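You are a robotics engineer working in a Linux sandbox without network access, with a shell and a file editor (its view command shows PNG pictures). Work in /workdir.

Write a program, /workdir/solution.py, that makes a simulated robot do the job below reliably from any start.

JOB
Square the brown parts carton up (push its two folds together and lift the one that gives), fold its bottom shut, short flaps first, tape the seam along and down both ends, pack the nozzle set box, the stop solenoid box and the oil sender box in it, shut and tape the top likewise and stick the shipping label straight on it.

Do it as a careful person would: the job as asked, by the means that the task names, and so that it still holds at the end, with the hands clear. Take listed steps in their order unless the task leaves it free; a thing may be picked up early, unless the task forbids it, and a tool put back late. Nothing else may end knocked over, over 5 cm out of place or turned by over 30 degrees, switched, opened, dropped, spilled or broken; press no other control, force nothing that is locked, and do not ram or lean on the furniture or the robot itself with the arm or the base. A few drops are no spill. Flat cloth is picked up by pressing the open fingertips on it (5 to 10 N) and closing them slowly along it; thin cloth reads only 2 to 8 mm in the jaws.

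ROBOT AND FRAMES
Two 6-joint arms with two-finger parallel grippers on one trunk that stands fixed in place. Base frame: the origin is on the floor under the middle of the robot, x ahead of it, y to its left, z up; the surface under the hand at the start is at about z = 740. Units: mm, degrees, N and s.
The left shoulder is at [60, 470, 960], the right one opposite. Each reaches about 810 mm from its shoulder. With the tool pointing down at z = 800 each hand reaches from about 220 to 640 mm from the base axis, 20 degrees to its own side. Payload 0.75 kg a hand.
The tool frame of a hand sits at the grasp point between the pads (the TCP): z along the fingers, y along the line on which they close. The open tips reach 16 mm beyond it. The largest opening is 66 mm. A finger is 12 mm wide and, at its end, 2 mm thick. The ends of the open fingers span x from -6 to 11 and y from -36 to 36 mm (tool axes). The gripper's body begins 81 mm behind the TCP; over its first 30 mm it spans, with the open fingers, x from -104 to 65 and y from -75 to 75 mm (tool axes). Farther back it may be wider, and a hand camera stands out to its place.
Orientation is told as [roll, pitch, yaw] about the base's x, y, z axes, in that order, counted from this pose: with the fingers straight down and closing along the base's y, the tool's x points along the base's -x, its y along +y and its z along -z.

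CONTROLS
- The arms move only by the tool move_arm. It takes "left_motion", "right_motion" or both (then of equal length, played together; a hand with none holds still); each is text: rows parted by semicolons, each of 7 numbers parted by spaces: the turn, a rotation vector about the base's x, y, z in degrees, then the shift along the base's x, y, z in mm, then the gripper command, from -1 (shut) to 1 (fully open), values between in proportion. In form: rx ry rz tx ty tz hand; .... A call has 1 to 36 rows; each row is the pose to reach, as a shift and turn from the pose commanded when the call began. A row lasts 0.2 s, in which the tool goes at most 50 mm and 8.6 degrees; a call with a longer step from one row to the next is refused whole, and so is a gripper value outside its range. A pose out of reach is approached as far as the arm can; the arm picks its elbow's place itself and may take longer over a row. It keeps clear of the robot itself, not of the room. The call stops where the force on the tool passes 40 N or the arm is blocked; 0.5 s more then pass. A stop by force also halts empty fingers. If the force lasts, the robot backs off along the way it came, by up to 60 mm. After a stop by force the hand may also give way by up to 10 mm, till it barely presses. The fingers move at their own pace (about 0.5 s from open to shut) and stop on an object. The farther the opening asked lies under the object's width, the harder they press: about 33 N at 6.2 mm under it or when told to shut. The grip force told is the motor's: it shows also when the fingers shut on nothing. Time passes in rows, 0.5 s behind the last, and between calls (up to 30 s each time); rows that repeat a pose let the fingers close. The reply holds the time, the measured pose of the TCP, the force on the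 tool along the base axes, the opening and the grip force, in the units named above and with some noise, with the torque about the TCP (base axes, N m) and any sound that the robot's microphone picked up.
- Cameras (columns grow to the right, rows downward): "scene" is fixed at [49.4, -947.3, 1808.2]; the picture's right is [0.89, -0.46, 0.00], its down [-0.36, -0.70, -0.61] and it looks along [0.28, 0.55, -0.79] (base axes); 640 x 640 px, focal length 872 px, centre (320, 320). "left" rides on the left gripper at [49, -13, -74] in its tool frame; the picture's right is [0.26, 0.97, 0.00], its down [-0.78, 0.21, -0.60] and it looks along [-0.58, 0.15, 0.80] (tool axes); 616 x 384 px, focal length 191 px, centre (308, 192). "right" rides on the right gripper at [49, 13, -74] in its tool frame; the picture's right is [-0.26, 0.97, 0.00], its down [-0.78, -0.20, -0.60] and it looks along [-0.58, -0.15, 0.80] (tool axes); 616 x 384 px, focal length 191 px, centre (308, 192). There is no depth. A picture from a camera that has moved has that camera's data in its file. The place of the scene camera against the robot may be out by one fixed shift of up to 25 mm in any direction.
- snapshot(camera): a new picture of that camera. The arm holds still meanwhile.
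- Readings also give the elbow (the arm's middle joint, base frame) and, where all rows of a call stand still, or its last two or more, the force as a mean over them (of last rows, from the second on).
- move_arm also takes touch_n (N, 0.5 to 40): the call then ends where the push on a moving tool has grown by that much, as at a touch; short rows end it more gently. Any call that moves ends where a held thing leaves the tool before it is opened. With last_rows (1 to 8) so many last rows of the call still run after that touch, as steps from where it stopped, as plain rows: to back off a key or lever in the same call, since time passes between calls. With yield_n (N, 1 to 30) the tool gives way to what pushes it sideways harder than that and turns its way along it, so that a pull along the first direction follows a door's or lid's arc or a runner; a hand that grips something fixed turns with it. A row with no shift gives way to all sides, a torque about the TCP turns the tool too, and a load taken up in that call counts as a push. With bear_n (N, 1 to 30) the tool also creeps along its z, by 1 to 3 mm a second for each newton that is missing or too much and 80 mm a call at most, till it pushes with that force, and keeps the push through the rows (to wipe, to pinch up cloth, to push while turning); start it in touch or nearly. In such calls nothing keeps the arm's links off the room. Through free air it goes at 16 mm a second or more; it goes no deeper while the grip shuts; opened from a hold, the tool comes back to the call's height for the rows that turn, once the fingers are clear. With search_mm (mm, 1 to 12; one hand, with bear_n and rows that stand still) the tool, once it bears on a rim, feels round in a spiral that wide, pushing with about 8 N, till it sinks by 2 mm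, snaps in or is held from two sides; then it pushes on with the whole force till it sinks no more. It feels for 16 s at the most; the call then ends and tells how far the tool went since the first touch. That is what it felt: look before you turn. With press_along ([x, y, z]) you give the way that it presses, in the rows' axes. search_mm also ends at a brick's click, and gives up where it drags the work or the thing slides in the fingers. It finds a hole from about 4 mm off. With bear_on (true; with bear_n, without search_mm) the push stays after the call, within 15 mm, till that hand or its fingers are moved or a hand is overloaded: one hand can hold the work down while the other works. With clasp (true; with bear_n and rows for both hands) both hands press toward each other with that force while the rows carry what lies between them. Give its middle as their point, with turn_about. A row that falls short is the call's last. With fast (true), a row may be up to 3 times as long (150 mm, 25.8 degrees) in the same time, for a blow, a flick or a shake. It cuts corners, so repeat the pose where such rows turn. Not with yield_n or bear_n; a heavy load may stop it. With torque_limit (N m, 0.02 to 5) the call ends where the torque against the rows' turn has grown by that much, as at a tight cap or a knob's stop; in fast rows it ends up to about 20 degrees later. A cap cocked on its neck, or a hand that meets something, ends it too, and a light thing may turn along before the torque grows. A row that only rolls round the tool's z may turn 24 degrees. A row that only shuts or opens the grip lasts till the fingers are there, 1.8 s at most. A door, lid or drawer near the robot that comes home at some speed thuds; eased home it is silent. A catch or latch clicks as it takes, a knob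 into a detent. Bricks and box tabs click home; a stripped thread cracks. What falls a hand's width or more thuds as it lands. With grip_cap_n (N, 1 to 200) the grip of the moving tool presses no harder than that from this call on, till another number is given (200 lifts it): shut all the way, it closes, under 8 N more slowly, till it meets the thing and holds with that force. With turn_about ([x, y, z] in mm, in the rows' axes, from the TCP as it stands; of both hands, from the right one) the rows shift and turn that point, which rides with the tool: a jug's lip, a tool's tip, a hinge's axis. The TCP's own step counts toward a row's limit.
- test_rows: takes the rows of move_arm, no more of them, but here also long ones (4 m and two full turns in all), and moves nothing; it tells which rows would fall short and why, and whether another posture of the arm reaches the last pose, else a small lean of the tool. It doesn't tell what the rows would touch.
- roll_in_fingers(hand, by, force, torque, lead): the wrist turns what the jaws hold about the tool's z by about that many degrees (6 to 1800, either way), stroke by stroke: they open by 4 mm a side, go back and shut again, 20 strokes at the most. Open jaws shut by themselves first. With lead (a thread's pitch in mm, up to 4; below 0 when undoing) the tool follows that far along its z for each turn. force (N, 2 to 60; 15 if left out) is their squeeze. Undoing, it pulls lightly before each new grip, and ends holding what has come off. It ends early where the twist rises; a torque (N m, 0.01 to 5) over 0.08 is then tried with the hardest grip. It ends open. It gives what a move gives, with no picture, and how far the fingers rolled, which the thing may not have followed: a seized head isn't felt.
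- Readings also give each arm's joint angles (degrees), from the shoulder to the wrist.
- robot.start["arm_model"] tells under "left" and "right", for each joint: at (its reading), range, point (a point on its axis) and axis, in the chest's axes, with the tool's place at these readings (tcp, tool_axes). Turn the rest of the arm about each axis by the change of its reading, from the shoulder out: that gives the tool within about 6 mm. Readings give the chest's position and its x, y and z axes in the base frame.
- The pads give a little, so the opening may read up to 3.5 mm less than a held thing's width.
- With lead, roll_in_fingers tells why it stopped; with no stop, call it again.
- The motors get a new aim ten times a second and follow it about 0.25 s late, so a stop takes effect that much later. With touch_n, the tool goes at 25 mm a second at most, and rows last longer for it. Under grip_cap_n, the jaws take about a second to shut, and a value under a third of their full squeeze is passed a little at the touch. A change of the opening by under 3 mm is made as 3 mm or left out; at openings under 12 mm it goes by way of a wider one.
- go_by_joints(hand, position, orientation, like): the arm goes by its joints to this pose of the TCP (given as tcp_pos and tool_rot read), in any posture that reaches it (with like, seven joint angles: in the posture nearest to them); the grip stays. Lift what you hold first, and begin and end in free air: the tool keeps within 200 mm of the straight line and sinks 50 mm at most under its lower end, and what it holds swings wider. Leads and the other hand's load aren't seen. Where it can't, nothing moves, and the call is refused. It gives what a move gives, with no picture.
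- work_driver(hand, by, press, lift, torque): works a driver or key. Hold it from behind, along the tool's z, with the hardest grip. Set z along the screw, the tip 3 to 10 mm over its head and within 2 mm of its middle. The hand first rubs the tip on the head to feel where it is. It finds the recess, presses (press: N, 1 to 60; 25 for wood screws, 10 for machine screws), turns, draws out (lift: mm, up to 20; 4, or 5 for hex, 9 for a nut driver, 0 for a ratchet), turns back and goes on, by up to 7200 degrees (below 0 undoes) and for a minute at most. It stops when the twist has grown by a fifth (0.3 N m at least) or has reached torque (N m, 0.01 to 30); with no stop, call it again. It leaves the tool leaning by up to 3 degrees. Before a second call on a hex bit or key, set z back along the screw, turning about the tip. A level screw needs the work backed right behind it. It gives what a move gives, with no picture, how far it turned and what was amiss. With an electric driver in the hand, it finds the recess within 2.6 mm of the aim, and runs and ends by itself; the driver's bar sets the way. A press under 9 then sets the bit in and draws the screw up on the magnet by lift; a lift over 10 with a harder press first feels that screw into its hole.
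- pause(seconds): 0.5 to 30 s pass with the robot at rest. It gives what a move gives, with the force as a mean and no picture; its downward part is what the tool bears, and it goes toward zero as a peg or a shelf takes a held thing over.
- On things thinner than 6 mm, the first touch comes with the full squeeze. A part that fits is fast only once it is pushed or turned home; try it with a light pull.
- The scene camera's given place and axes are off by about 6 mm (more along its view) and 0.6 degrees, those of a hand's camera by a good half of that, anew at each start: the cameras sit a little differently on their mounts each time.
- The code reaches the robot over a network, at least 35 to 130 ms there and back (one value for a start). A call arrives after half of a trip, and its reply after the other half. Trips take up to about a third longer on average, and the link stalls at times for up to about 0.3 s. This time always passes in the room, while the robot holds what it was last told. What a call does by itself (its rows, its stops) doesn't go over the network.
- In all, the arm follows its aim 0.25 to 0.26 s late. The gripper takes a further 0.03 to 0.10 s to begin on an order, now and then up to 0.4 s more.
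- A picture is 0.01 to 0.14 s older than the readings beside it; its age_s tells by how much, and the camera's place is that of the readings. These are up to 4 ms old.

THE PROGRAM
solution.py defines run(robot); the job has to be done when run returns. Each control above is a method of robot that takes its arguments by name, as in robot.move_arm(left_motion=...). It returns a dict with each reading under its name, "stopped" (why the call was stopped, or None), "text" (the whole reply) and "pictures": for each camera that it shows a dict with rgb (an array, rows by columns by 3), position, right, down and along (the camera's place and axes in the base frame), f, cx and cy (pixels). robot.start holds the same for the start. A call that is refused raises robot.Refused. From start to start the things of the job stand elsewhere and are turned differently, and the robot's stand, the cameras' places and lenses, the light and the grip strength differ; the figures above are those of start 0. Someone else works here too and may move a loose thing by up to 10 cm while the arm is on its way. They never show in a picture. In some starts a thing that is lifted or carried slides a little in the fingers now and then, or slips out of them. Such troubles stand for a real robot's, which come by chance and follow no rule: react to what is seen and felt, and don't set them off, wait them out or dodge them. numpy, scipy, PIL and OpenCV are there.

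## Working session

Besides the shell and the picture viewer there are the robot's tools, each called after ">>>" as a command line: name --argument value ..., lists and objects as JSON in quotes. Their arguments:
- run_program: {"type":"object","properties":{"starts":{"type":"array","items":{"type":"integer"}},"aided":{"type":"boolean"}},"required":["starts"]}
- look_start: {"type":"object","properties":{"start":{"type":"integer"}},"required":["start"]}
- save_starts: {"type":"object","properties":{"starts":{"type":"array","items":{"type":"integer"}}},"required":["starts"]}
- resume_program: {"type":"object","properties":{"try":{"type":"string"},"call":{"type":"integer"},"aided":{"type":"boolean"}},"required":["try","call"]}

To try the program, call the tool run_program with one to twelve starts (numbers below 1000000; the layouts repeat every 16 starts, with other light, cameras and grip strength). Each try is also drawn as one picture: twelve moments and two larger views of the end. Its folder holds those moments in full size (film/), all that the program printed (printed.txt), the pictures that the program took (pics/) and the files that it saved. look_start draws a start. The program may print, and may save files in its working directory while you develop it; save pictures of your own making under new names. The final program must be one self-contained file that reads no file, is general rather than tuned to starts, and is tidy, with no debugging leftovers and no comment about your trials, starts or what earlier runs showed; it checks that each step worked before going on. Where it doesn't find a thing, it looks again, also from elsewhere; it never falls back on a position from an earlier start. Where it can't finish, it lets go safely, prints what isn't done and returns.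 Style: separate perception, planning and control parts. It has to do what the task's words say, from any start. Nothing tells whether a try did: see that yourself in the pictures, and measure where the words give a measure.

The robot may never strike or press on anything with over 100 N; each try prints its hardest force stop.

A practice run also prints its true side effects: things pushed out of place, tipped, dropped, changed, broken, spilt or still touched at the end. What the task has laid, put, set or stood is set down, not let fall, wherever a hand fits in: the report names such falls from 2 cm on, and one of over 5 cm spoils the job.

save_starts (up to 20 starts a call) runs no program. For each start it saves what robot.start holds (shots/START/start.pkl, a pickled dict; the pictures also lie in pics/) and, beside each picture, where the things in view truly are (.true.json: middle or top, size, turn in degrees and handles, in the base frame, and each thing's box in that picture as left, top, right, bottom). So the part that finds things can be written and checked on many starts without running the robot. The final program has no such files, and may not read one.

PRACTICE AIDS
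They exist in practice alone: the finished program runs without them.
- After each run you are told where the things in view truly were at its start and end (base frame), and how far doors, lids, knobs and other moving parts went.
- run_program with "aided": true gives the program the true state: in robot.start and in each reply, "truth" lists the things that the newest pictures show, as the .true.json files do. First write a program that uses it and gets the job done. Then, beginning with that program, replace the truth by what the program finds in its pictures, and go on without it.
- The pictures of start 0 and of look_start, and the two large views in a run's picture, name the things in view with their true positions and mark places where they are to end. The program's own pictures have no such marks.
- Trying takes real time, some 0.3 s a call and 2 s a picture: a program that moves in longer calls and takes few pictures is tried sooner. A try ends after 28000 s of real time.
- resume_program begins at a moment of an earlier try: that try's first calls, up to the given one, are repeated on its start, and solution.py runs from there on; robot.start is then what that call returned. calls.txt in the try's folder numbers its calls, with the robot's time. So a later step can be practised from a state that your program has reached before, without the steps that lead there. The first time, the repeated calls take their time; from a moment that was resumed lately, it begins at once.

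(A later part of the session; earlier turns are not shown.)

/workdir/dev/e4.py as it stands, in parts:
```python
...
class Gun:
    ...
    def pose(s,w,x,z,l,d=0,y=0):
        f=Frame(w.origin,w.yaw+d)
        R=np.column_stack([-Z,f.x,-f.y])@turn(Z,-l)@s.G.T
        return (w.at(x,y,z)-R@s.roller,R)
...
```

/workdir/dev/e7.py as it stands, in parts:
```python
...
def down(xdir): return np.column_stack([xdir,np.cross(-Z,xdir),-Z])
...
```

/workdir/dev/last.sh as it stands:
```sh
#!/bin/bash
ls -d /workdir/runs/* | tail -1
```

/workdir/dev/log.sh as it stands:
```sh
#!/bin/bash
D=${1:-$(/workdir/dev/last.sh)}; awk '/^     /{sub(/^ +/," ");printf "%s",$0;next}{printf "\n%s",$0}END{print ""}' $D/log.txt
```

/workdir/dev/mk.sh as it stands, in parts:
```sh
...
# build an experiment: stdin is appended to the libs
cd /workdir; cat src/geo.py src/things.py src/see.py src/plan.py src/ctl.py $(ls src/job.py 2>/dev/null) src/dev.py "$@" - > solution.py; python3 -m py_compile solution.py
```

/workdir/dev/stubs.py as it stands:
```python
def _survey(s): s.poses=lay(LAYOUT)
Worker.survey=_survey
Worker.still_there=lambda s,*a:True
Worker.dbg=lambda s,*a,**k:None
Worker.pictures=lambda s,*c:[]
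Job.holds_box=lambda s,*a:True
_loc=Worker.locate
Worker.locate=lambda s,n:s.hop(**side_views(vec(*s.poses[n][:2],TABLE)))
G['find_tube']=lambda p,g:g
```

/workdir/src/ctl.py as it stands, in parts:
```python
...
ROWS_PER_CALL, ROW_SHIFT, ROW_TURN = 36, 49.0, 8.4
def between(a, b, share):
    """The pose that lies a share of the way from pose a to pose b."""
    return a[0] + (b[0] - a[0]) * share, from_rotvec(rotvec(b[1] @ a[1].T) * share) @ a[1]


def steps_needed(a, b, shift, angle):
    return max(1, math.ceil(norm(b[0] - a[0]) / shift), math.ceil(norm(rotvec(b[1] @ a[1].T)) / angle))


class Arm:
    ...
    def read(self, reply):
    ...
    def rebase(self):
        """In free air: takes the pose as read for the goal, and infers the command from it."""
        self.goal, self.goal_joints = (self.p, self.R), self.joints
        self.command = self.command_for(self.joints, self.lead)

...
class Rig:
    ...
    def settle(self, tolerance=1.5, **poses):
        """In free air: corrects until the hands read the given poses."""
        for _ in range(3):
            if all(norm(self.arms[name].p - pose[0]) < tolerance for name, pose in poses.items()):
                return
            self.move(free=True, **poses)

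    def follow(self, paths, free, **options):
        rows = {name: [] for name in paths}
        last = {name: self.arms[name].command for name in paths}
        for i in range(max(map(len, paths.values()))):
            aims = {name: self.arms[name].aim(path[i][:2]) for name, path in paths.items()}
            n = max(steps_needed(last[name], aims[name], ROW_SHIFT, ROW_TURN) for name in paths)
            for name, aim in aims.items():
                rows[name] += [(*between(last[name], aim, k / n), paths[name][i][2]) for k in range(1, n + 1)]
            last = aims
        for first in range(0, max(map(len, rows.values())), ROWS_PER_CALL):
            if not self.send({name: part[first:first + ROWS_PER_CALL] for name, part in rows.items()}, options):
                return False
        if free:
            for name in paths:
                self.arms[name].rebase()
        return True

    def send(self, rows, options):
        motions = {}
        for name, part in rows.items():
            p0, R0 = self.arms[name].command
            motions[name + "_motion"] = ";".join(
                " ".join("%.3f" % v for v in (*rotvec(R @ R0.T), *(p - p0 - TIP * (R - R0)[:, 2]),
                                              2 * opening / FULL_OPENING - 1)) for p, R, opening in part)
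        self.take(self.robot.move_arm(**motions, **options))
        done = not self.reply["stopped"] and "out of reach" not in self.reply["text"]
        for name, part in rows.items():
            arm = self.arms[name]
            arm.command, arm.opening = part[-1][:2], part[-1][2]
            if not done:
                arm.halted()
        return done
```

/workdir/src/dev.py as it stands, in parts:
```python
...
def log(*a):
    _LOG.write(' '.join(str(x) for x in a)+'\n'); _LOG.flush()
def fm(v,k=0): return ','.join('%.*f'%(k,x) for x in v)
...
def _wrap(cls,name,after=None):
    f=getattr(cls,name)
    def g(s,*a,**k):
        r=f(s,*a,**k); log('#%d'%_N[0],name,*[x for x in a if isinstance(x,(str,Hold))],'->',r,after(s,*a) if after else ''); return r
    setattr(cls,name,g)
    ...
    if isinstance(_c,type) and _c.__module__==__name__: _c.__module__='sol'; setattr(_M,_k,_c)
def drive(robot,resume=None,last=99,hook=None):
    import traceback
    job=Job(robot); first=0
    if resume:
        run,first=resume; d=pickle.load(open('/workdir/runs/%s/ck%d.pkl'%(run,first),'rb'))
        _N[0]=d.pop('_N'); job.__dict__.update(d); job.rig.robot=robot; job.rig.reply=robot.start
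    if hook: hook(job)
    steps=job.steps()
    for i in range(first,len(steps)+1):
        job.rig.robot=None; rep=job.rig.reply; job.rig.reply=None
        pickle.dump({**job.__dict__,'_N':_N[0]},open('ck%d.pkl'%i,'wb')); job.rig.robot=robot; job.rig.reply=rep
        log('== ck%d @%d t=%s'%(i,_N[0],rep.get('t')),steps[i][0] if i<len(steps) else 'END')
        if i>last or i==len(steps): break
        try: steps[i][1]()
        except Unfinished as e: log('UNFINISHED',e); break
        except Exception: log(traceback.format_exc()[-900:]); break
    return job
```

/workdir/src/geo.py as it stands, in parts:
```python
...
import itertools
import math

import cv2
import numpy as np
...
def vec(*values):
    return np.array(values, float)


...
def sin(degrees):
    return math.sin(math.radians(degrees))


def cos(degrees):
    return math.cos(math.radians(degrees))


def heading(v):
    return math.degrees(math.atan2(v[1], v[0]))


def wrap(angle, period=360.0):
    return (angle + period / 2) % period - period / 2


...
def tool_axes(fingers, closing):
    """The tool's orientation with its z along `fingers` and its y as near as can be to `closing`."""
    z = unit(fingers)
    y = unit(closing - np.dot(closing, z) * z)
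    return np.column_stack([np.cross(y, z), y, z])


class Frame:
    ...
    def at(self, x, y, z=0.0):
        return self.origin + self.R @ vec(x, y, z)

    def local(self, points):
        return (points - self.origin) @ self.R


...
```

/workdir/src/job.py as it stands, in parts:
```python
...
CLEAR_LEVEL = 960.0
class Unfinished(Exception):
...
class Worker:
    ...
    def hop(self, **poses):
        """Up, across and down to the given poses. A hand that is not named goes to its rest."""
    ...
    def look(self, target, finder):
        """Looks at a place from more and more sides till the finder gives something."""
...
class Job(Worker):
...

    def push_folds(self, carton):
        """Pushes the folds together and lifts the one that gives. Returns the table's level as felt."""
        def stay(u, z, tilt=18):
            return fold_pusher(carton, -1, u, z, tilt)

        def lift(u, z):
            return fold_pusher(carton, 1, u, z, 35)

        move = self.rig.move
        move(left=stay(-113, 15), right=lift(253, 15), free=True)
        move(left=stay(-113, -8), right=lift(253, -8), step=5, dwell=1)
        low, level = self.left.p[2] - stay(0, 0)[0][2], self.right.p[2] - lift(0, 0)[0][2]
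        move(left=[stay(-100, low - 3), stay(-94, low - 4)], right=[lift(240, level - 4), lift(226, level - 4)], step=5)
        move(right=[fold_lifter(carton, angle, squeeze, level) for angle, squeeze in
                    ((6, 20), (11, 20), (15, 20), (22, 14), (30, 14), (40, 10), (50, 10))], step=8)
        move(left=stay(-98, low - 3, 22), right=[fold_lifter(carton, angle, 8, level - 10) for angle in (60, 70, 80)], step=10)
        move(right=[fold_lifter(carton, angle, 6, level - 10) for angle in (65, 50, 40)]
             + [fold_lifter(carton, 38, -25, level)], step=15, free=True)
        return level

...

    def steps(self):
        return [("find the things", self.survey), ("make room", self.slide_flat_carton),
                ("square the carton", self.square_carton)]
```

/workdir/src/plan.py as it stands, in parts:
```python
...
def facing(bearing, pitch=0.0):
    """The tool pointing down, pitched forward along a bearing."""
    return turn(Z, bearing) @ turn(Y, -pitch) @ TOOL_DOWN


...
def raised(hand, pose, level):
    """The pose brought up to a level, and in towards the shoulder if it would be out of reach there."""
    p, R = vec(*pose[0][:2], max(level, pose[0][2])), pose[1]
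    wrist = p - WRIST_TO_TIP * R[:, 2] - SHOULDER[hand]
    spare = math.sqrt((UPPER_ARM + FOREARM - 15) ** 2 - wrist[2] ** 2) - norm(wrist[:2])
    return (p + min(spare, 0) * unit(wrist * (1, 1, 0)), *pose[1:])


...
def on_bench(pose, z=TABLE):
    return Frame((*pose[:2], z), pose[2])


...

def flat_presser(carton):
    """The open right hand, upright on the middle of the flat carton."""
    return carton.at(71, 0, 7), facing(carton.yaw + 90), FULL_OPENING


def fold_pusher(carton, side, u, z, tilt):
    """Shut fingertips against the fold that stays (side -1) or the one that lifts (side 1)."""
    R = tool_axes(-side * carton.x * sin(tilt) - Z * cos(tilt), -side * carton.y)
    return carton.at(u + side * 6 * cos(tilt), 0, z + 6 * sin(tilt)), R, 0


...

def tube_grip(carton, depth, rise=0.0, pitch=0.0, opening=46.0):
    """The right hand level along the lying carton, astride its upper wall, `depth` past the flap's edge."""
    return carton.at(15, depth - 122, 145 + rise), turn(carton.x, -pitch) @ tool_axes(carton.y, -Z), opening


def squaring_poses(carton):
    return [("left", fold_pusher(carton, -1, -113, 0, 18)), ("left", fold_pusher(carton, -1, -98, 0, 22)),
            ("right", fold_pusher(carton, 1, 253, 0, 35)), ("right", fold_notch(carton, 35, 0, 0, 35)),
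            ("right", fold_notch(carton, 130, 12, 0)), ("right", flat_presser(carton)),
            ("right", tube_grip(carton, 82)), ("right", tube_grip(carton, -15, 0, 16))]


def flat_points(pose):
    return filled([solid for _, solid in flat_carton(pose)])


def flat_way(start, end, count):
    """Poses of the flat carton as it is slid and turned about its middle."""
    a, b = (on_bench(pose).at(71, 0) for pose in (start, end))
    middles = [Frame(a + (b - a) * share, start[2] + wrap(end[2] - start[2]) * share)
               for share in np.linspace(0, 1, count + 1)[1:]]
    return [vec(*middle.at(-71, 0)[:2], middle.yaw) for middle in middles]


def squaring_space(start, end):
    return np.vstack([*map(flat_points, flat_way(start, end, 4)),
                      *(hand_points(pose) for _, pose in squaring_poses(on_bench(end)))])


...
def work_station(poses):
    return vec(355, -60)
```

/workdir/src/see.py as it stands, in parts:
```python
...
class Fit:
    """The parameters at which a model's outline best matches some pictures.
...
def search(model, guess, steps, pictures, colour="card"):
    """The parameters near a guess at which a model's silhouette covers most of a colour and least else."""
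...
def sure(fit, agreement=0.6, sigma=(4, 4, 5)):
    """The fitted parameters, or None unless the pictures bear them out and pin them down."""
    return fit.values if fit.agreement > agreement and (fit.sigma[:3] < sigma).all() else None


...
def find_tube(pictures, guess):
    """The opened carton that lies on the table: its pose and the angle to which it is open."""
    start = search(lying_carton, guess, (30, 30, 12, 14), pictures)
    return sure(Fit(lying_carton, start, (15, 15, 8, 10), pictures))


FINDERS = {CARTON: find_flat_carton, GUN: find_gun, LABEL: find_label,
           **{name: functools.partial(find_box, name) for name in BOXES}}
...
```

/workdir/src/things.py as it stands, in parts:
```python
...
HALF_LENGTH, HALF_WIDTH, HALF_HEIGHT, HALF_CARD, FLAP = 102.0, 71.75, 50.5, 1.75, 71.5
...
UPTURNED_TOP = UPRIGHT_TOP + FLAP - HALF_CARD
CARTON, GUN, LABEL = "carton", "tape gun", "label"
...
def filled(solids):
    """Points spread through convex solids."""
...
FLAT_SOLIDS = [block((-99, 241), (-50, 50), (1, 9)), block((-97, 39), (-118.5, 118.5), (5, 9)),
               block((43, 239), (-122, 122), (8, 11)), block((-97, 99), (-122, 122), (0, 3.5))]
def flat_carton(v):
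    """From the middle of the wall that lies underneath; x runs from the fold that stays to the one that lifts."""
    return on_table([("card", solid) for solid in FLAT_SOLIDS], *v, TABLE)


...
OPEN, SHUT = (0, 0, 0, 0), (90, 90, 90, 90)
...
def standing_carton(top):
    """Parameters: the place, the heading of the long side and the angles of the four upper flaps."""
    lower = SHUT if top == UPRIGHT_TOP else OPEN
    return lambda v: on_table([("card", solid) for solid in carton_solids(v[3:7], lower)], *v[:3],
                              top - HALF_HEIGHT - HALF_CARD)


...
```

>>> run_program --starts '[2,0]' --aided true

```text
start 2: the program ran to its end; ended at 120 s after 101 calls; force stops 1, the hardest at 42 N; side effects: none; picture: runs/074_start2/film.png
truly, at the start (base frame, mm): brown parts carton middle [390.0, -63.0, 742.0], turned -94.0 degrees; nozzle set box middle [224.0, 260.0, 756.0], turned 66.0 degrees; brown parts carton inside top [346.0, -60.0, 813.0], turned -94.0 degrees; stop solenoid box middle [317.0, 104.0, 762.0], turned -113.0 degrees; oil sender box middle [335.0, 281.0, 760.0], turned -20.0 degrees; shipping label middle [449.0, 228.0, 815.0], turned -58.0 degrees; label feeder middle [477.0, 245.0, 777.0], turned -58.0 degrees; brown parts carton left bottom flap middle [310.0, -28.0, 748.0], turned to 0.0 degrees (shut 90.0, open 0.0); brown parts carton front bottom flap middle [304.0, -57.0, 742.0], turned to 0.0 degrees (shut 90.0, open 0.0); brown parts carton back bottom flap middle [294.0, -197.0, 751.0], turned to 0.0 degrees (shut 90.0, open 0.0); brown parts carton left wall middle [393.0, -33.0, 748.0], turned to 2.0 degrees (shut 90.0, open 0.0); brown parts carton back wall middle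 [381.0, -203.0, 751.0], turned to 178.0 degrees (shut 90.0, open 0.0); brown parts carton left top flap middle [475.0, -39.0, 748.0], turned to 0.0 degrees (shut 90.0, open 0.0); brown parts carton front top flap middle [477.0, -70.0, 742.0], turned to 0.0 degrees (shut 90.0, open 0.0); brown parts carton back top flap middle [467.0, -209.0, 751.0], turned to 0.0 degrees (shut 90.0, open 0.0)
truly, at the end (base frame, mm): nozzle set box middle [224.0, 260.0, 756.0], turned 66.0 degrees; brown parts carton inside top [345.0, -38.0, 813.0], turned -96.0 degrees; stop solenoid box middle [336.0, 175.0, 762.0], turned -90.0 degrees; oil sender box middle [335.0, 281.0, 760.0], turned -20.0 degrees; shipping label middle [449.0, 228.0, 815.0], turned -58.0 degrees; brown parts carton back bottom flap middle [290.0, -173.0, 751.0], turned to 0.0 degrees (shut 90.0, open 0.0); brown parts carton left bottom flap middle [310.0, -4.0, 748.0], turned to 0.0 degrees (shut 90.0, open 0.0); brown parts carton back wall middle [376.0, -181.0, 751.0], turned to 178.0 degrees (shut 90.0, open 0.0); brown parts carton front bottom flap middle [303.0, -33.0, 742.0], turned to 0.1 degrees (shut 90.0, open 0.0); brown parts carton left wall middle [392.0, -12.0, 748.0], turned to 2.0 degrees (shut 90.0, open 0.0); brown parts carton back top flap middle [461.0, -190.0, 751.0], turned to 0.0 degrees (shut 90.0, open 0.0); label feeder middle [477.0, 245.0, 777.0], turned -58.0 degrees; brown parts carton left top flap middle [474.0, -20.0, 748.0], turned to 0.0 degrees (shut 90.0, open 0.0); brown parts carton front top flap middle [475.0, -50.0, 742.0], turned to 0.1 degrees (shut 90.0, open 0.0); blue tape gun middle [398.0, -516.0, 769.0], turned 29.0 degrees
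truly, parts that move: brown parts carton left bottom flap turns from 90 (shut) to 0 (open) degrees: 0 at the start, 0 to 0 on the way, 0 at the end; brown parts carton front bottom flap turns from 90 (shut) to 0 (open) degrees: 0 at the start, 0 to 0.1 on the way, 0.1 at the end; brown parts carton back bottom flap turns from 90 (shut) to 0 (open) degrees: 0 at the start, 0 to 0 on the way, 0 at the end; brown parts carton left wall turns from 90 (shut) to 0 (open) degrees: 2 at the start, 2 to 2 on the way, 2 at the end; brown parts carton back wall turns from 90 (shut) to 0 (open) degrees: 178 at the start, 178 to 178 on the way, 178 at the end; brown parts carton left top flap turns from 90 (shut) to 0 (open) degrees: 0 at the start, 0 to 0 on the way, 0 at the end; brown parts carton front top flap turns from 90 (shut) to 0 (open) degrees: 0 at the start, 0 to 0.1 on the way, 0.1 at the end; brown parts carton back top flap turns from 90 (shut) to 0 (open) degrees: 0 at the start, 0 to 0 on the way, 0 at the end

start 0: the program ran to its end; ended at 138 s after 98 calls; force stops 3, the hardest at 47 N; side effects: none; picture: runs/074_start0/film.png
truly, at the start (base frame, mm): brown parts carton middle [366.0, -256.0, 742.0], turned -79.0 degrees; nozzle set box middle [282.0, 13.0, 756.0], turned -82.0 degrees; brown parts carton inside top [322.0, -265.0, 813.0], turned -79.0 degrees; stop solenoid box middle [376.0, 9.0, 762.0], turned -95.0 degrees; oil sender box middle [370.0, 155.0, 760.0], turned -25.0 degrees; shipping label middle [541.0, 13.0, 815.0], turned -116.0 degrees; brown parts carton back wall middle [392.0, -394.0, 751.0], turned to 178.0 degrees (shut 90.0, open 0.0); brown parts carton back top flap middle [477.0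, -378.0, 751.0], turned to 0.0 degrees (shut 90.0, open 0.0); brown parts carton right top flap middle [478.0, -408.0, 744.0], turned to -0.0 degrees (shut 90.0, open 0.0); brown parts carton right wall middle [397.0, -424.0, 744.0], turned to 2.0 degrees (shut 90.0, open 0.0); brown parts carton back bottom flap middle [307.0, -410.0, 751.0], turned to 0.0 degrees (shut 90.0, open 0.0); brown parts carton right bottom flap middle [316.0, -439.0, 744.0], turned to -0.0 degrees (shut 90.0, open 0.0); brown parts carton front top flap middle [451.0, -240.0, 742.0], turned to 0.0 degrees (shut 90.0, open 0.0); blue tape gun middle [451.0, -584.0, 769.0], turned -2.0 degrees; brown parts carton left top flap middle [441.0, -211.0, 748.0], turned to 0.0 degrees (shut 90.0, open 0.0); brown parts carton left wall middle [360.0, -227.0, 748.0], turned to 2.0 degrees (shut 90.0, open 0.0)
truly, at the end (base frame, mm): brown parts carton middle [388.0, -158.0, 742.0], turned -93.0 degrees; nozzle set box middle [274.0, 26.0, 756.0], turned 0.0 degrees; stop solenoid box middle [454.0, 146.0, 762.0], turned -90.0 degrees; oil sender box middle [370.0, 155.0, 760.0], turned -25.0 degrees; shipping label middle [541.0, 13.0, 815.0], turned -116.0 degrees; brown parts carton left bottom flap middle [311.0, -51.0, 814.0], turned to 0.0 degrees (shut 90.0, open 0.0); brown parts carton back bottom flap middle [301.0, -152.0, 885.0], turned to 0.0 degrees (shut 90.0, open 0.0); brown parts carton left wall middle [393.0, -56.0, 814.0], turned to 90.5 degrees (shut 90.0, open 0.0); brown parts carton back wall middle [388.0, -157.0, 885.0], turned to 89.5 degrees (shut 90.0, open 0.0); brown parts carton right bottom flap middle [299.0, -254.0, 814.0], turned to 0.0 degrees (shut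 90.0, open 0.0); brown parts carton right wall middle [382.0, -259.0, 814.0], turned to 90.5 degrees (shut 90.0, open 0.0); brown parts carton back top flap middle [474.0, -162.0, 889.0], turned to -6.5 degrees (shut 90.0, open 0.0); brown parts carton left top flap middle [475.0, -67.0, 814.0], turned to 11.1 degrees (shut 90.0, open 0.0); brown parts carton right top flap middle [464.0, -264.0, 814.0], turned to 0.0 degrees (shut 90.0, open 0.0); brown parts carton front bottom flap middle [301.0, -153.0, 743.0], turned to 1.3 degrees (shut 90.0, open 0.0); label feeder middle [571.0, -1.0, 777.0], turned -116.0 degrees
truly, parts that move: brown parts carton back wall turns from 90 (shut) to 0 (open) degrees: 178 at the start, 45 to 178 on the way, 89.5 at the end; brown parts carton back top flap turns from 90 (shut) to 0 (open) degrees: 0 at the start, -18.4 to 0 on the way, -6.5 at the end; brown parts carton right top flap turns from 90 (shut) to 0 (open) degrees: -0 at the start, -0 to -0 on the way, 0 at the end; brown parts carton right wall turns from 90 (shut) to 0 (open) degrees: 2 at the start, 2 to 135 on the way, 90.5 at the end; brown parts carton back bottom flap turns from 90 (shut) to 0 (open) degrees: 0 at the start, 0 to 0 on the way, 0 at the end; brown parts carton right bottom flap turns from 90 (shut) to 0 (open) degrees: -0 at the start, -0 to -0 on the way, 0 at the end; brown parts carton front top flap turns from 90 (shut) to 0 (open) degrees: 0 at the start, 0 to 0.2 on the way, 0.2 at the end; brown parts carton left top flap turns from 90 (shut) to 0 (open) degrees: 0 at the start, 0 to 25.9 on the way, 11.1 at the end
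```

```bash
cd /workdir; for d in runs/074*; do dev/log.sh $d; done
```

```text
== ck0 @0 t=0.0 find the things
  IKWARN#0 left [ 56.  43.  25.  -0. 112.  56.] 4
#20 survey -> None car 368,-254,-79 err 2,2,-0 | tap 453,-584,-2 err 2,0,0 | lab 545,16,-26 err 4,3,0 | noz 285,15,98 err 3,2,0 | oil 372,158,155 err 2,3,-0 | sto 379,11,85 err 3,2,-0
== ck1 @20 t=13.3 make room
#24 still_there nozzle set box left -> True 287,16,99 err 5,3,1
#27 take_box nozzle set box Hold(hand='left', flip=0, pitch=0, roll=0, offset=0) -> True w40
#35 still_there nozzle set box left -> True 280,29,-180 err 6,3,0
#40 still_there stop solenoid box left -> True 381,12,85 err 5,3,-0
#44 take_box stop solenoid box Hold(hand='left', flip=0, pitch=0, roll=0, offset=0) -> True w50
#51 still_there stop solenoid box left -> True 458,149,91 err 4,3,1
#56 still_there carton right -> True 368,-254,-79 err 2,2,-0
  STOP#58 stopped in row 5 (right hand): the force on the tool passed its limit  []
#65 locate carton -> None 396,-160,-89 err 4,3,0
== ck2 @65 t=90.5 square the carton
#73 pushed |l p398,-53,745 e4,3,4 F2,-2,-2 w0 |r p402,-400,843 e-0,-0,-0 F-2,1,-3 w0 CARTON(392,-161,742)y-89t0 lw=29
#78 left off |l p394,-6,961 e-0,-0,-0 F-0,0,-3 w0 |r p400,-250,876 e3,4,11 F2,-2,18 w32 CARTON(394,-162,742)y-89t0 lw=92
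#80 100 |l p394,-6,963 e0,1,2 F0,-0,-3 w0 |r p400,-227,875 e3,3,11 F-2,-2,5 w31 CARTON(394,-161,742)y-89t0 lw=102
#82 115 |l p395,-6,963 e1,1,3 F1,-1,-3 w0 |r p399,-197,863 e2,4,7 F-4,-2,8 w31 CARTON(393,-165,742)y-90t0 btf=-3 ltf=10 lw=119
  STOP#84 stopped in row 3 (right hand): the held thing left the tool; the comma []
#84 130 |l p395,-5,964 e1,1,4 F-0,1,-0 w0 |r p396,-183,845 e-0,-0,-0 F-1,-2,3 w30 CARTON(391,-179,746)y-91t2 btf=-7 ltf=12 lw=135
#86 145 |l p395,-5,964 e1,1,4 F-0,0,-0 w0 |r p404,-174,842 e8,4,26 F-13,-13,21 w29 CARTON(397,-174,742)y-90t0 btf=-16 ltf=24 lw=135
  STOP#88 stopped in row 4 (right hand): the force on the tool passed its limit  []
#88 160 |l p395,-5,964 e1,1,4 F-0,0,0 w0 |r p406,-172,843 e-0,-0,-0 F2,-0,5 w29 CARTON(398,-173,742)y-90t0 btf=-18 ltf=25 lw=135
  STOP#90 stopped in row 6 (right hand): the force on the tool passed its limit  []
#90 172 |l p395,-5,964 e1,1,4 F-0,-0,-1 w0 |r p409,-170,844 e-0,-0,-0 F1,-0,4 w29 CARTON(399,-173,742)y-90t0 btf=-18 ltf=26 lw=135
#92 released |l p395,-5,965 e1,1,4 F-1,1,-0 w0 |r p400,-218,934 e-0,-0,-0 F0,0,-4 w29 CARTON(388,-158,742)y-93t0 btf=-6 ltf=11 lw=90
tube [ 390.8 -156.5  -93.5   91.3]
== ck3 @98 t=137.3 END

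== ck0 @0 t=0.0 find the things
#20 survey -> None car 393,-58,-94 err 3,5,0 | tap 402,-509,30 err 4,7,1 | lab 450,234,33 err 1,6,1 | noz 225,266,66 err 1,6,-0 | oil 336,288,160 err 1,7,0 | sto 319,110,68 err 2,6,1
== ck1 @20 t=12.7 make room
#24 still_there stop solenoid box left -> True 319,109,67 err 2,5,0
#31 take_box stop solenoid box Hold(hand='left', flip=0, pitch=0, roll=0, offset=0) -> False w66
#36 locate stop solenoid box -> None 351,179,71 err 2,6,-0
#40 still_there stop solenoid box left -> True 351,178,71 err 2,5,0
#43 take_box stop solenoid box Hold(hand='left', flip=0, pitch=0, roll=0, offset=0) -> True w50
#50 still_there stop solenoid box left -> True 338,181,90 err 2,6,0
#55 still_there carton right -> True 393,-59,-94 err 3,4,0
#64 locate carton -> None 390,-59,-96 err 3,5,0
== ck2 @64 t=73.5 square the carton
  STOP#68 stopped in row 6 (right hand): the force on the tool passed its limit  []
#72 pushed |l p406,40,753 e5,-4,12 F4,-4,-4 w0 |r p369,-297,845 e-0,-0,-0 F5,2,-3 w0 CARTON(389,-42,742)y-96t0 lw=2
#77 left off |l p412,92,971 e-0,-0,-0 F-0,-0,-3 w0 |r p380,-153,863 e-1,-0,-1 F0,1,2 w30 CARTON(389,-42,742)y-96t0 lw=2
#79 100 |l p413,92,973 e1,0,1 F0,-0,-3 w0 |r p384,-129,862 e1,-0,-0 F-4,-4,1 w30 CARTON(389,-42,742)y-96t0 lw=2
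#81 115 |l p413,92,973 e1,0,2 F0,-1,-2 w0 |r p385,-100,854 e-1,-0,0 F-5,-4,0 w30 CARTON(389,-42,742)y-96t0 lw=2
#83 130 |l p413,92,974 e1,0,3 F1,-0,-2 w0 |r p389,-74,837 e1,-1,-1 F-4,-5,0 w30 CARTON(389,-42,742)y-96t0 lw=2
#85 145 |l p413,92,975 e1,0,3 F1,-1,-2 w0 |r p388,-79,815 e-0,-2,1 F-4,-4,1 w30 CARTON(389,-42,742)y-96t0 lw=2
#87 160 |l p413,92,975 e1,0,4 F1,-1,-2 w0 |r p389,-79,786 e0,0,-0 F-4,-6,1 w30 CARTON(389,-42,742)y-96t0 lw=2
#89 172 |l p414,92,976 e2,0,4 F2,-1,-1 w0 |r p389,-80,760 e1,-0,-1 F-4,-5,1 w30 CARTON(389,-42,742)y-96t0 lw=2
#91 released |l p413,91,977 e1,-0,6 F1,-0,-1 w0 |r p385,-118,924 e-0,-0,-0 F4,4,-1 w30 CARTON(389,-42,742)y-96t0 lw=2
tube [393.3 -36.5 -94.6   0.7]
== ck3 @101 t=120.3 END
```

```bash
cd /workdir; python3 - <<'EOF'
s=open('src/plan.py').read()
old=s[s.index('def fold_pusher'):s.index('def tube_grip')]
new='''def fold_stop(carton, u, z, tilt=12.0):
    """The shut left fingertips beside the fold that stays down."""
    R = tool_axes(carton.x * sin(tilt) - Z * cos(tilt), carton.y)
    return carton.at(u - 6 * cos(tilt), 0, z + 6 * sin(tilt)), R, 0


def astride_fold(carton, tilt):
    return tool_axes(-carton.x * sin(tilt) - Z * cos(tilt), Z * sin(tilt) - carton.x * cos(tilt))


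def fold_wedge(carton, u, z, tilt=38.0):
    """The half-open right hand, given by its lower fingertip, which slips under the fold that lifts."""
    R = astride_fold(carton, tilt)
    return carton.at(u, 0, z) + R[:, 1] * (NOTCH / 2 + 2), R, NOTCH


def fold_lifter(carton, angle, z):
    return fold_wedge(carton, 86 + 142 * cos(angle), z - 6 + 142 * sin(angle), 38 + angle / 2)


def fold_notch(carton, angle, squeeze, z):
    """The right fingers astride the lifted fold once the carton has opened to an angle."""
    bisector, depth = 90 - angle / 2, min(NOTCH / 2 / math.tan(math.radians(angle / 2)), 25)
    return (carton.at(101 + (142 - squeeze) * cos(angle) - depth * sin(bisector), 0,
                      z + 3 + (142 - squeeze) * sin(angle) - depth * cos(bisector)),
            astride_fold(carton, min(bisector, 55)), NOTCH)


'''
s=s.replace(old,new)
s=s.replace('def flat_presser(carton):','NOTCH = 32.0\n\n\ndef flat_presser(carton):')
old=s[s.index('def squaring_poses'):s.index('def flat_points')]
new='''def squaring_poses(carton):
    return [("left", fold_stop(carton, -113, 0)), ("left", fold_stop(carton, -98, 0, 22)),
            ("right", fold_wedge(carton, 253, 0)), ("right", fold_lifter(carton, 15, 0)),
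            ("right", fold_notch(carton, 135, 12, 0)), ("right", flat_presser(carton)),
            ("right", tube_grip(carton, 82)), ("right", tube_grip(carton, -15, 0, 16))]


'''
s=s.replace(old,new)
s=s.replace('''def flat_points(pose):
    return filled([solid for _, solid in flat_carton(pose)])
''','''FLAT_POINTS = filled(FLAT_SOLIDS)
LEANING_POINTS = np.array([(-104 - k, v, k) for k in range(0, 101, 12) for v in range(-122, 123, 15)], float)
''')
s=s.replace('''    return np.vstack([*map(flat_points, flat_way(start, end, 4)),
''','''    return np.vstack([*(on_bench(pose).place(FLAT_POINTS) for pose in flat_way(start, end, 4)),
                      on_bench(end).place(LEANING_POINTS),
''')
open('src/plan.py','w').write(s)
s=open('src/geo.py').read()
s=s.replace('''    def local(self, points):''','''    def place(self, points):
        return self.origin + points @ self.R.T

    def local(self, points):''')
open('src/geo.py','w').write(s)
s=open('src/ctl.py').read()
old=s[s.index('    def follow('):s.index('    def send(')]
new='''    def follow(self, paths, free, **options):
        """Plays rows of poses. Only a stop for something that left the fingers is passed over."""
        while any(paths.values()):
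            rows, owners = {name: [] for name in paths}, []
            last = {name: self.arms[name].command for name in paths}
            for i in range(len(next(iter(paths.values())))):
                aims = {name: self.arms[name].aim(path[i][:2]) for name, path in paths.items()}
                n = max(steps_needed(last[name], aims[name], ROW_SHIFT, ROW_TURN) for name in paths)
                for name, aim in aims.items():
                    rows[name] += [(*between(last[name], aim, k / n), paths[name][i][2]) for k in range(1, n + 1)]
                last, owners = aims, owners + [i] * n
            played = len(owners)
            for first in range(0, len(owners), ROWS_PER_CALL):
                if not self.send({name: part[first:first + ROWS_PER_CALL] for name, part in rows.items()}, options):
                    slip = re.search(r"row (\\d+).*left the tool", self.reply["stopped"] or "")
                    if not slip:
                        return False
                    played = min(played, first + int(slip[1]))
                    break
            paths = {name: path[owners[played - 1] + 1:] for name, path in paths.items()}
        if free:
            for name in paths:
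                self.arms[name].rebase()
        return True

'''
s=s.replace(old,new)
open('src/ctl.py','w').write(s)
s=open('src/geo.py').read()
s=s.replace('import math\n','import math\nimport re\n')
open('src/geo.py','w').write(s)
s=open('src/job.py').read()
old=s[s.index('    def push_folds'):s.index('    def steps')]
new='''    def open_tube(self, carton):
        """Pushes the folds together and lifts the one that gives, well past square, since card springs back."""
        move = self.rig.move
        self.hop(left=fold_stop(carton, -113, 70), right=fold_wedge(carton, 253, 70))
        move(left=fold_stop(carton, -113, 15), right=fold_wedge(carton, 253, 15), free=True)
        move(left=fold_stop(carton, -113, -8), right=fold_wedge(carton, 253, -8), step=5, dwell=1)
        low = self.left.p[2] - fold_stop(carton, 0, 0)[0][2]
        level = self.right.p[2] - fold_wedge(carton, 0, 0)[0][2]
        self.dbg("touch %.0f %.0f" % (low, level))
        move(left=fold_stop(carton, -97, low - 4), right=fold_wedge(carton, 228, level - 3), step=4)
        self.dbg("pushed")
        move(right=[fold_lifter(carton, angle, level) for angle in (5, 10, 15, 20, 25)], step=6)
        self.dbg("lifted")
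        move(left=fold_stop(carton, -98, low - 4, 22), right=[fold_notch(carton, angle, 4, level) for angle in (35, 45, 60)], step=10)
        self.dbg("60")
        move(right=[fold_notch(carton, 75, 4, level), fold_notch(carton, 88, 6, level), fold_notch(carton, 88, 12, level)], step=8)
        self.dbg("88")
        p, R = self.left.goal
        move(left=[(p - 8 * carton.x + 25 * Z, R), raised("left", (p - 60 * carton.x, R), CLEAR_LEVEL)], free=True)
        move(right=[fold_notch(carton, angle, 12, level) for angle in (100, 112, 124, 136)], step=8, dwell=1)
        self.dbg("136")
        move(right=[fold_notch(carton, angle, squeeze, level) for angle, squeeze in ((122, 6), (106, 0), (96, -50))],
             step=10, free=True)
        self.dbg("released")

    def square_carton(self):
        carton = on_bench(self.poses[CARTON])
        self.open_tube(carton)
        guess = vec(*self.poses[CARTON], 90)
        self.tube = self.look(carton.at(0, 0, 70), lambda pictures: find_tube(pictures, guess))
        log("tube", self.tube)

    def stand_upturned(self):
        tube = on_bench(self.tube)
        move = self.rig.move
        self.hop(right=tube_grip(tube, -25, 75, 35))
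        move(right=tube_grip(tube, -14, 0, 16), free=True)
        move(right=[tube_grip(tube, 30, 0, 10), tube_grip(tube, 65)], step=15, free=True)
        self.rig.settle(right=tube_grip(tube, 82))
        move(right=(None, None, 0), dwell=4)
        self.dbg("gripped")
        goal = vec(*self.station, SHORTS_YAW)
        move(right=upturning_way(tube, goal), step=22, swing=6, free=True)
        self.dbg("hanging")
        move(right=wall_grip(goal, -6), step=5, dwell=1)
        self.dbg("down")
        move(right=wall_grip(goal, -2, 36), dwell=2)
        move(right=wall_grip(goal, 110, 36), step=25, free=True)
        self.top, self.mouth = UPTURNED_TOP, vec(*goal, *OPEN)
        self.see_carton()

    def see_carton(self):
        found = self.look((*self.mouth[:2], self.top - 50), lambda pictures: find_standing_carton(pictures, self.top, self.mouth))
        if found is None:
            raise Unfinished("the carton isn't standing where it should")
        self.mouth = found

'''
s=s.replace(old,new)
s=s.replace('''("square the carton", self.square_carton)]''','''("square the carton", self.square_carton), ("stand it bottom up", self.stand_upturned)]''')
open('src/job.py','w').write(s)
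s=open('src/plan.py').read()
s=s.replace('''def squaring_poses(carton):''','''def wall_grip(pose, lift, opening=0.0):
    """That same grip once the carton stands on the edges of its top flaps."""
    return on_bench(pose, UPTURNED_TOP).at(-15, -HALF_WIDTH, FLAP - HALF_CARD - 82 + lift), facing(pose[2]), opening


def upturning_way(tube, goal):
    return [tube_grip(tube, 82, 55, 0, 0), tube_grip(tube, 96, 125, 35, 0), tube_grip(tube, 125, 120, 75, 0),
            raised("right", wall_grip(goal, 55), 0), wall_grip(goal, 15)]


def squaring_poses(carton):''')
s=s.replace('NOTCH = 32.0\n','NOTCH = 32.0\nSHORTS_YAW, LONGS_YAW = -65.0, -12.0\n')
s=s.replace('''    return vec(355, -60)''','''    return vec(355, np.clip(poses[LABEL][1] - 170, -130, -60))''')
open('src/plan.py','w').write(s)
s=open('src/see.py').read()
s=s.replace('''FINDERS = {''','''def find_standing_carton(pictures, top, guess):
    """Its place, its heading and the angles of the four upper flaps."""
    model = standing_carton(top)
    start = search(model, guess, (25, 25, 12, 15, 15, 15, 15), pictures)
    return sure(Fit(model, start, (15, 15, 8, 12, 12, 12, 12), pictures))


FINDERS = {''')
open('src/see.py','w').write(s)
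s=open('src/dev.py').read()
s=s.replace('''def drive(robot''','''def true_carton(s):
    n=max(t['n'] for t in TRUTH.values()); T={k:t for k,t in TRUTH.items() if t['n']>=n-2}
    W={k.split()[1]:vec(*t['centre']) for k,t in T.items() if k.endswith('wall')}
    if 'carton' in T: W['front']=vec(*T['carton']['centre'])
    o=''
    if 'front' in W and 'back' in W: o='%s,%.0f'%(fm(((W['front']+W['back'])/2)[:2]),wrap(heading(W['front']-W['back'])+90,180))
    elif 'left' in W and 'right' in W: o='%s,%.0f'%(fm(((W['left']+W['right'])/2)[:2]),wrap(heading(W['left']-W['right']),180))
    side='bottom' if s.top>900 else 'top'
    return o+' '+' '.join(sorted('%s=%.0f'%(k.split()[1][0],t['now']) for k,t in T.items() if side+' flap' in k or k.endswith('left wall')))
_wrap(Job,'see_carton',lambda s:'carton %s true %s'%(fm(s.mouth),true_carton(s)))
def drive(robot''')
open('src/dev.py','w').write(s)
EOF
echo "G['find_standing_carton']=lambda p,t,g:g
G['true_carton']=lambda s:''" >> dev/stubs.py
dev/mk.sh <<'EOF'
def run(robot): drive(robot)
EOF
python3 dev/fake.py; python3 /tmp/p1.py
```

```text
0 | == ck4 @60 t=108 END | IKWARN#0 left [ 58.  46.  27.   0. 108.  50.] 6
1 | == ck4 @47 t=86 END
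2 | == ck4 @47 t=89 END
3 | == ck4 @34 t=70 END
4 | == ck4 @47 t=98 END
5 | == ck4 @47 t=92 END
6 | == ck4 @47 t=94 END
7 | == ck4 @60 t=106 END
8 | == ck4 @47 t=84 END
9 | == ck4 @47 t=88 END
10 | == ck4 @47 t=88 END
11 | == ck4 @47 t=85 END
12 | == ck4 @47 t=93 END
13 | == ck4 @47 t=89 END
14 | == ck4 @47 t=88 END
15 | == ck4 @60 t=112 END
528 37
0 [ 366. -256.  -79.] [ 400. -160.  -66.] [0, 0, 0, 0, 0, 0, 0, 0] [20, 31, 89, 23, 86, 20, 24, 11, 85, -9] 3.5
1 [470. -94. -68.] [ 385. -100.  -90.] [0, 0, 0, 0, 0, 0, 0, 0] [20, 57, 23, 42, 114, 42, 68, 155, 22, 13] 0.1
2 [390. -63. -94.] [385. -64. -98.] [0, 0, 0, 0, 0, 0, 0, 0] [20, 160, 86, 25, 84, 26, 29, 108, 115, -14] 2.0
3 [437. -37. -67.] [385.   8. -98.] [0, 0, 0, 0, 0, 0, 0, 0] [20, 86, 24, 32, 83, 18, 39, 52, 20, 31] 1.3
4 [ 409. -169.   12.] [400. -40. -90.] [0, 0, 0, 0, 0, 0, 0, 0] [20, 39, 25, 45, 116, 51, 36, -16, 134, 16] 1.5
5 [382. -45. -88.] [385. -76. -90.] [0, 0, 0, 0, 0, 0, 0, 0] [20, 179, 6, 15, 33, 60, 70, 17, 185, 77] 3.4
6 [ 398. -123. -105.] [ 400. -100.  -98.] [0, 0, 0, 0, 0, 0, 0, 0] [20, 145, 20, 32, 88, 31, 76, 27, 34, 0] 1.7
7 [ 354.  -90. -110.] [370. -16. -90.] [0, 0, 0, 0, 0, 0, 0, 0] [-2, 189, 24, 26, 69, 19, 47, 104, -17, -5] 3.8
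8 [ 405. -137.  -68.] [ 385. -124.  -90.] [0, 0, 0, 0, 0, 0, 0, 0] [20, 105, 30, 19, 72, 41, 42, 17, 90, 15] 0.3
9 [ 313. -139.  -71.] [415. -76. -98.] [0, 0, 0, 0, 0, 0, 0, 0] [18, 130, 22, 35, 105, 17, 21, 48, -8, 93] 3.0
10 [ 415. -198.  -91.] [ 385. -148.  -98.] [6, 0, 0, 0, 0, 0, 0, 0] [20, 156, 21, 32, 77, 20, 18, 58, 24, -9] 3.2
11 [ 395. -170.  -96.] [ 385. -160.  -90.] [3, 0, 0, 0, 0, 0, 0, 0] [20, 168, 78, 20, 104, 21, 40, 25, 123, 22] 0.4
12 [ 381. -182.  -68.] [ 370. -160.  -90.] [0, 0, 0, 0, 0, 0, 0, 0] [15, 127, 22, 16, 40, 17, 36, 70, 33, -8] 3.3
13 [337. -33. -20.] [ 385.  -40. -114.] [0, 0, 0, 0, 0, 0, 1, 0] [-4, 92, 8, 22, 107, 17, 36, 173, -9, 32] 3.9
14 [ 485. -197.  -71.] [ 385. -160.  -90.] [3, 0, 0, 0, 0, 0, 0, 0] [20, 53, 38, 27, 71, 43, 79, -12, 52, 16] 1.9
15 [ 409. -259.  -85.] [ 385. -172.  -66.] [0, 0, 0, 0, 0, 0, 0, 0] [18, 46, 198, 114, 156, 33, 28, -7, 87, -23] 3.5
```

>>> run_program --starts '[2,13]' --aided true

```text
start 2: the program ran to its end; ended at 92 s after 79 calls; force stops 1, the hardest at 51 N; side effects: pk carton right is still touched; picture: runs/075_start2/film.png
truly, at the start (base frame, mm): brown parts carton middle [390.0, -63.0, 742.0], turned -94.0 degrees; nozzle set box middle [224.0, 260.0, 756.0], turned 66.0 degrees; brown parts carton inside top [346.0, -60.0, 813.0], turned -94.0 degrees; stop solenoid box middle [317.0, 104.0, 762.0], turned -113.0 degrees; oil sender box middle [335.0, 281.0, 760.0], turned -20.0 degrees; shipping label middle [449.0, 228.0, 815.0], turned -58.0 degrees; label feeder middle [477.0, 245.0, 777.0], turned -58.0 degrees; brown parts carton left bottom flap middle [310.0, -28.0, 748.0], turned to 0.0 degrees (shut 90.0, open 0.0); brown parts carton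 front bottom flap middle [304.0, -57.0, 742.0], turned to 0.0 degrees (shut 90.0, open 0.0); brown parts carton back bottom flap middle [294.0, -197.0, 751.0], turned to 0.0 degrees (shut 90.0, open 0.0); brown parts carton left wall middle [393.0, -33.0, 748.0], turned to 2.0 degrees (shut 90.0, open 0.0); brown parts carton back wall middle [381.0, -203.0, 751.0], turned to 178.0 degrees (shut 90.0, open 0.0); brown parts carton left top flap middle [475.0, -39.0, 748.0], turned to 0.0 degrees (shut 90.0, open 0.0); brown parts carton front top flap middle [477.0, -70.0, 742.0], turned to 0.0 degrees (shut 90.0, open 0.0); brown parts carton back top flap middle [467.0, -209.0, 751.0], turned to 0.0 degrees (shut 90.0, open 0.0)
truly, at the end (base frame, mm): brown parts carton middle [517.0, -250.0, 896.0], turned -78.0 degrees; nozzle set box middle [224.0, 260.0, 756.0], turned 66.0 degrees; stop solenoid box middle [308.0, 176.0, 762.0], turned -90.0 degrees; oil sender box middle [335.0, 281.0, 760.0], turned -20.0 degrees; shipping label middle [449.0, 228.0, 815.0], turned -58.0 degrees; brown parts carton right wall middle [465.0, -330.0, 995.0], turned to 75.9 degrees (shut 90.0, open 0.0); brown parts carton back wall middle [384.0, -278.0, 942.0], turned to 104.1 degrees (shut 90.0, open 0.0); brown parts carton right top flap middle [471.0, -268.0, 1048.0], turned to -0.0 degrees (shut 90.0, open 0.0); brown parts carton back top flap middle [390.0, -213.0, 998.0], turned to 0.0 degrees (shut 90.0, open 0.0); brown parts carton right bottom flap middle [460.0, -392.0, 941.0], turned to 0.0 degrees (shut 90.0, open 0.0); brown parts carton back bottom flap middle [379.0, -343.0, 885.0], turned to 0.0 degrees (shut 90.0, open 0.0); brown parts carton front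 top flap middle [523.0, -184.0, 952.0], turned to 0.1 degrees (shut 90.0, open 0.0); brown parts carton front bottom flap middle [512.0, -315.0, 840.0], turned to 0.9 degrees (shut 90.0, open 0.0); brown parts carton left wall middle [436.0, -197.0, 843.0], turned to 75.9 degrees (shut 90.0, open 0.0); brown parts carton left top flap middle [441.0, -135.0, 897.0], turned to -0.0 degrees (shut 90.0, open 0.0); brown parts carton left bottom flap middle [431.0, -260.0, 790.0], turned to 1.4 degrees (shut 90.0, open 0.0)
truly, parts that move: brown parts carton left bottom flap turns from 90 (shut) to 0 (open) degrees: 0 at the start, 0 to 1.4 on the way, 1.4 at the end; brown parts carton front bottom flap turns from 90 (shut) to 0 (open) degrees: 0 at the start, 0 to 0.9 on the way, 0.9 at the end; brown parts carton back bottom flap turns from 90 (shut) to 0 (open) degrees: 0 at the start, 0 to 0 on the way, 0 at the end; brown parts carton left wall turns from 90 (shut) to 0 (open) degrees: 2 at the start, 2 to 135 on the way, 75.9 at the end; brown parts carton back wall turns from 90 (shut) to 0 (open) degrees: 178 at the start, 45 to 178 on the way, 104.1 at the end; brown parts carton left top flap turns from 90 (shut) to 0 (open) degrees: 0 at the start, 0 to 0 on the way, -0 at the end; brown parts carton front top flap turns from 90 (shut) to 0 (open) degrees: 0 at the start, 0 to 0.1 on the way, 0.1 at the end; brown parts carton back top flap turns from 90 (shut) to 0 (open) degrees: 0 at the start, 0 to 0 on the way, 0 at the end

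start 13: the program ran to its end; ended at 137 s after 101 calls; force stops 0; side effects: none; picture: runs/075_start13/film.png
truly, at the start (base frame, mm): brown parts carton middle [337.0, -33.0, 742.0], turned -20.0 degrees; nozzle set box middle [323.0, 403.0, 756.0], turned 137.0 degrees; brown parts carton inside top [322.0, -75.0, 813.0], turned -20.0 degrees; stop solenoid box middle [543.0, 161.0, 762.0], turned -83.0 degrees; oil sender box middle [401.0, 122.0, 760.0], turned 15.0 degrees; shipping label middle [382.0, 253.0, 815.0], turned -98.0 degrees; label feeder middle [414.0, 249.0, 777.0], turned -98.0 degrees; brown parts carton left wall middle [309.0, -23.0, 748.0], turned to 2.0 degrees (shut 90.0, open 0.0); brown parts carton left bottom flap middle [281.0, -100.0, 748.0], turned to 0.0 degrees (shut 90.0, open 0.0); brown parts carton front bottom flap middle [307.0, -114.0, 742.0], turned to 0.0 degrees (shut 90.0, open 0.0); brown parts carton left top flap middle [338.0, 55.0, 748.0], turned to 0.0 degrees (shut 90.0, open 0.0); brown parts carton front top flap middle [367.0, 48.0, 742.0], turned to 0.0 degrees (shut 90.0, open 0.0); brown parts carton back wall middle [469.0, -82.0, 751.0], turned to 178.0 degrees (shut 90.0, open 0.0); brown parts carton back bottom flap middle [439.0, -163.0, 751.0], turned to 0.0 degrees (shut 90.0, open 0.0); brown parts carton back top flap middle [499.0, -1.0, 751.0], turned to 0.0 degrees (shut 90.0, open 0.0); brown parts carton right top flap middle [525.0, -15.0, 744.0], turned to -0.0 degrees (shut 90.0, open 0.0)
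truly, at the end (base frame, mm): brown parts carton middle [301.0, -39.0, 742.0], turned -59.0 degrees; nozzle set box middle [323.0, 403.0, 756.0], turned 137.0 degrees; brown parts carton inside top [263.0, -63.0, 813.0], turned -59.0 degrees; stop solenoid box middle [543.0, 161.0, 762.0], turned -83.0 degrees; oil sender box middle [282.0, 172.0, 760.0], turned -1.0 degrees; shipping label middle [382.0, 253.0, 815.0], turned -98.0 degrees; brown parts carton back bottom flap middle [299.0, -204.0, 751.0], turned to 0.0 degrees (shut 90.0, open 0.0); brown parts carton right bottom flap middle [318.0, -228.0, 744.0], turned to 0.1 degrees (shut 90.0, open 0.0); label feeder middle [414.0, 249.0, 777.0], turned -98.0 degrees; brown parts carton back wall middle [373.0, -159.0, 751.0], turned to 178.0 degrees (shut 90.0, open 0.0); brown parts carton left top flap middle [356.0, 29.0, 748.0], turned to 0.0 degrees (shut 90.0, open 0.0); blue tape gun middle [431.0, -341.0, 769.0], turned -10.0 degrees; brown parts carton left wall middle [285.0, -14.0, 748.0], turned to 2.0 degrees (shut 90.0, open 0.0); brown parts carton front top flap middle [375.0, 5.0, 742.0], turned to 0.1 degrees (shut 90.0, open 0.0); brown parts carton front bottom flap middle [227.0, -84.0, 742.0], turned to 0.1 degrees (shut 90.0, open 0.0); brown parts carton back top flap middle [447.0, -115.0, 751.0], turned to 0.0 degrees (shut 90.0, open 0.0)
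truly, parts that move: brown parts carton left wall turns from 90 (shut) to 0 (open) degrees: 2 at the start, 2 to 2 on the way, 2 at the end; brown parts carton left bottom flap turns from 90 (shut) to 0 (open) degrees: 0 at the start, 0 to 0 on the way, 0 at the end; brown parts carton front bottom flap turns from 90 (shut) to 0 (open) degrees: 0 at the start, 0 to 0.1 on the way, 0.1 at the end; brown parts carton left top flap turns from 90 (shut) to 0 (open) degrees: 0 at the start, 0 to 0 on the way, 0 at the end; brown parts carton front top flap turns from 90 (shut) to 0 (open) degrees: 0 at the start, 0 to 0.1 on the way, 0.1 at the end; brown parts carton back wall turns from 90 (shut) to 0 (open) degrees: 178 at the start, 178 to 178 on the way, 178 at the end; brown parts carton back bottom flap turns from 90 (shut) to 0 (open) degrees: 0 at the start, 0 to 0 on the way, 0 at the end; brown parts carton back top flap turns from 90 (shut) to 0 (open) degrees: 0 at the start, 0 to 0 on the way, 0 at the end
```

```bash
cd /workdir; for d in runs/075*; do dev/log.sh $d | grep -v -e still_there -e 'survey'; done
```

```text
== ck0 @0 t=0.0 find the things
== ck1 @20 t=13.0 make room
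#28 take_box oil sender box Hold(hand='left', flip=0, pitch=0, roll=0, offset=0) -> True w39
#49 locate carton -> None 297,-33,-43 err 0,8,0
#62 locate carton -> None 289,-38,-52 err -0,7,0
#75 locate carton -> None 292,-37,-54 err -0,7,1
#88 locate carton -> None 295,-36,-56 err 0,7,1
#101 locate carton -> None 301,-32,-58 err 0,7,1
UNFINISHED the flat carton doesn't slide to its place

== ck0 @0 t=0.0 find the things
== ck1 @20 t=12.9 make room
#27 take_box stop solenoid box Hold(hand='left', flip=0, pitch=0, roll=0, offset=0) -> True w50
#48 locate carton -> None 394,-48,-97 err 3,5,1
== ck2 @48 t=55.9 square the carton
#52 touch 2 -1 |l p410,68,743 e2,-2,10 F-9,14,15 w0 |r p366,-286,750 e2,-2,7 F-16,-12,28 w31 CARTON(391,-53,742)y-98t0 lw=2
  STOP#54 stopped in row 4 (right hand): the force on the tool passed its limit  []
#54 pushed |l p410,67,743 e-0,-0,-0 F-1,1,7 w0 |r p366,-286,750 e-0,-0,-0 F-2,-2,5 w32 CARTON(391,-53,742)y-98t0 lw=2
#56 lifted |l p416,73,743 e6,6,-0 F2,6,6 w0 |r p374,-256,807 e5,-6,1 F2,-10,-2 w33 CARTON(395,-32,755)y-97t8 lw=2
#58 60 |l p425,75,744 e18,20,5 F4,16,1 w0 |r p395,-202,872 e19,-7,24 F-4,-17,18 w31 CARTON(405,-32,743)y-97t1 lw=56
#60 88 |l p422,67,748 e16,12,8 F4,8,-1 w0 |r p399,-136,895 e16,5,35 F-2,-5,25 w29 CARTON(406,-43,742)y-100t0 lw=88
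#63 136 |l p420,111,973 e1,0,3 F1,-1,-3 w0 |r p401,-50,849 e8,3,23 F-7,-10,18 w32 CARTON(391,-65,742)y-98t0 lw=135
#65 released |l p421,112,974 e1,1,4 F1,-1,-2 w0 |r p389,-118,926 e-0,-0,-0 F4,4,-2 w32 CARTON(384,-79,761)y-96t11 lw=98
tube None
== ck3 @79 t=92.0 stand it bottom up
Traceback (most recent call last):
  File "solution.py", line 1563, in drive
    try: steps[i][1]() ~~~~~~~~~~~^^
  File "solution.py", line 1442, in stand_upturned
    tube = on_bench(self.tube)
  File "solution.py", line 857, in on_bench
    return Frame((*pose[:2], z), pose[2]) ~~~~^^^^
TypeError: 'NoneType' object is not subscriptable
```

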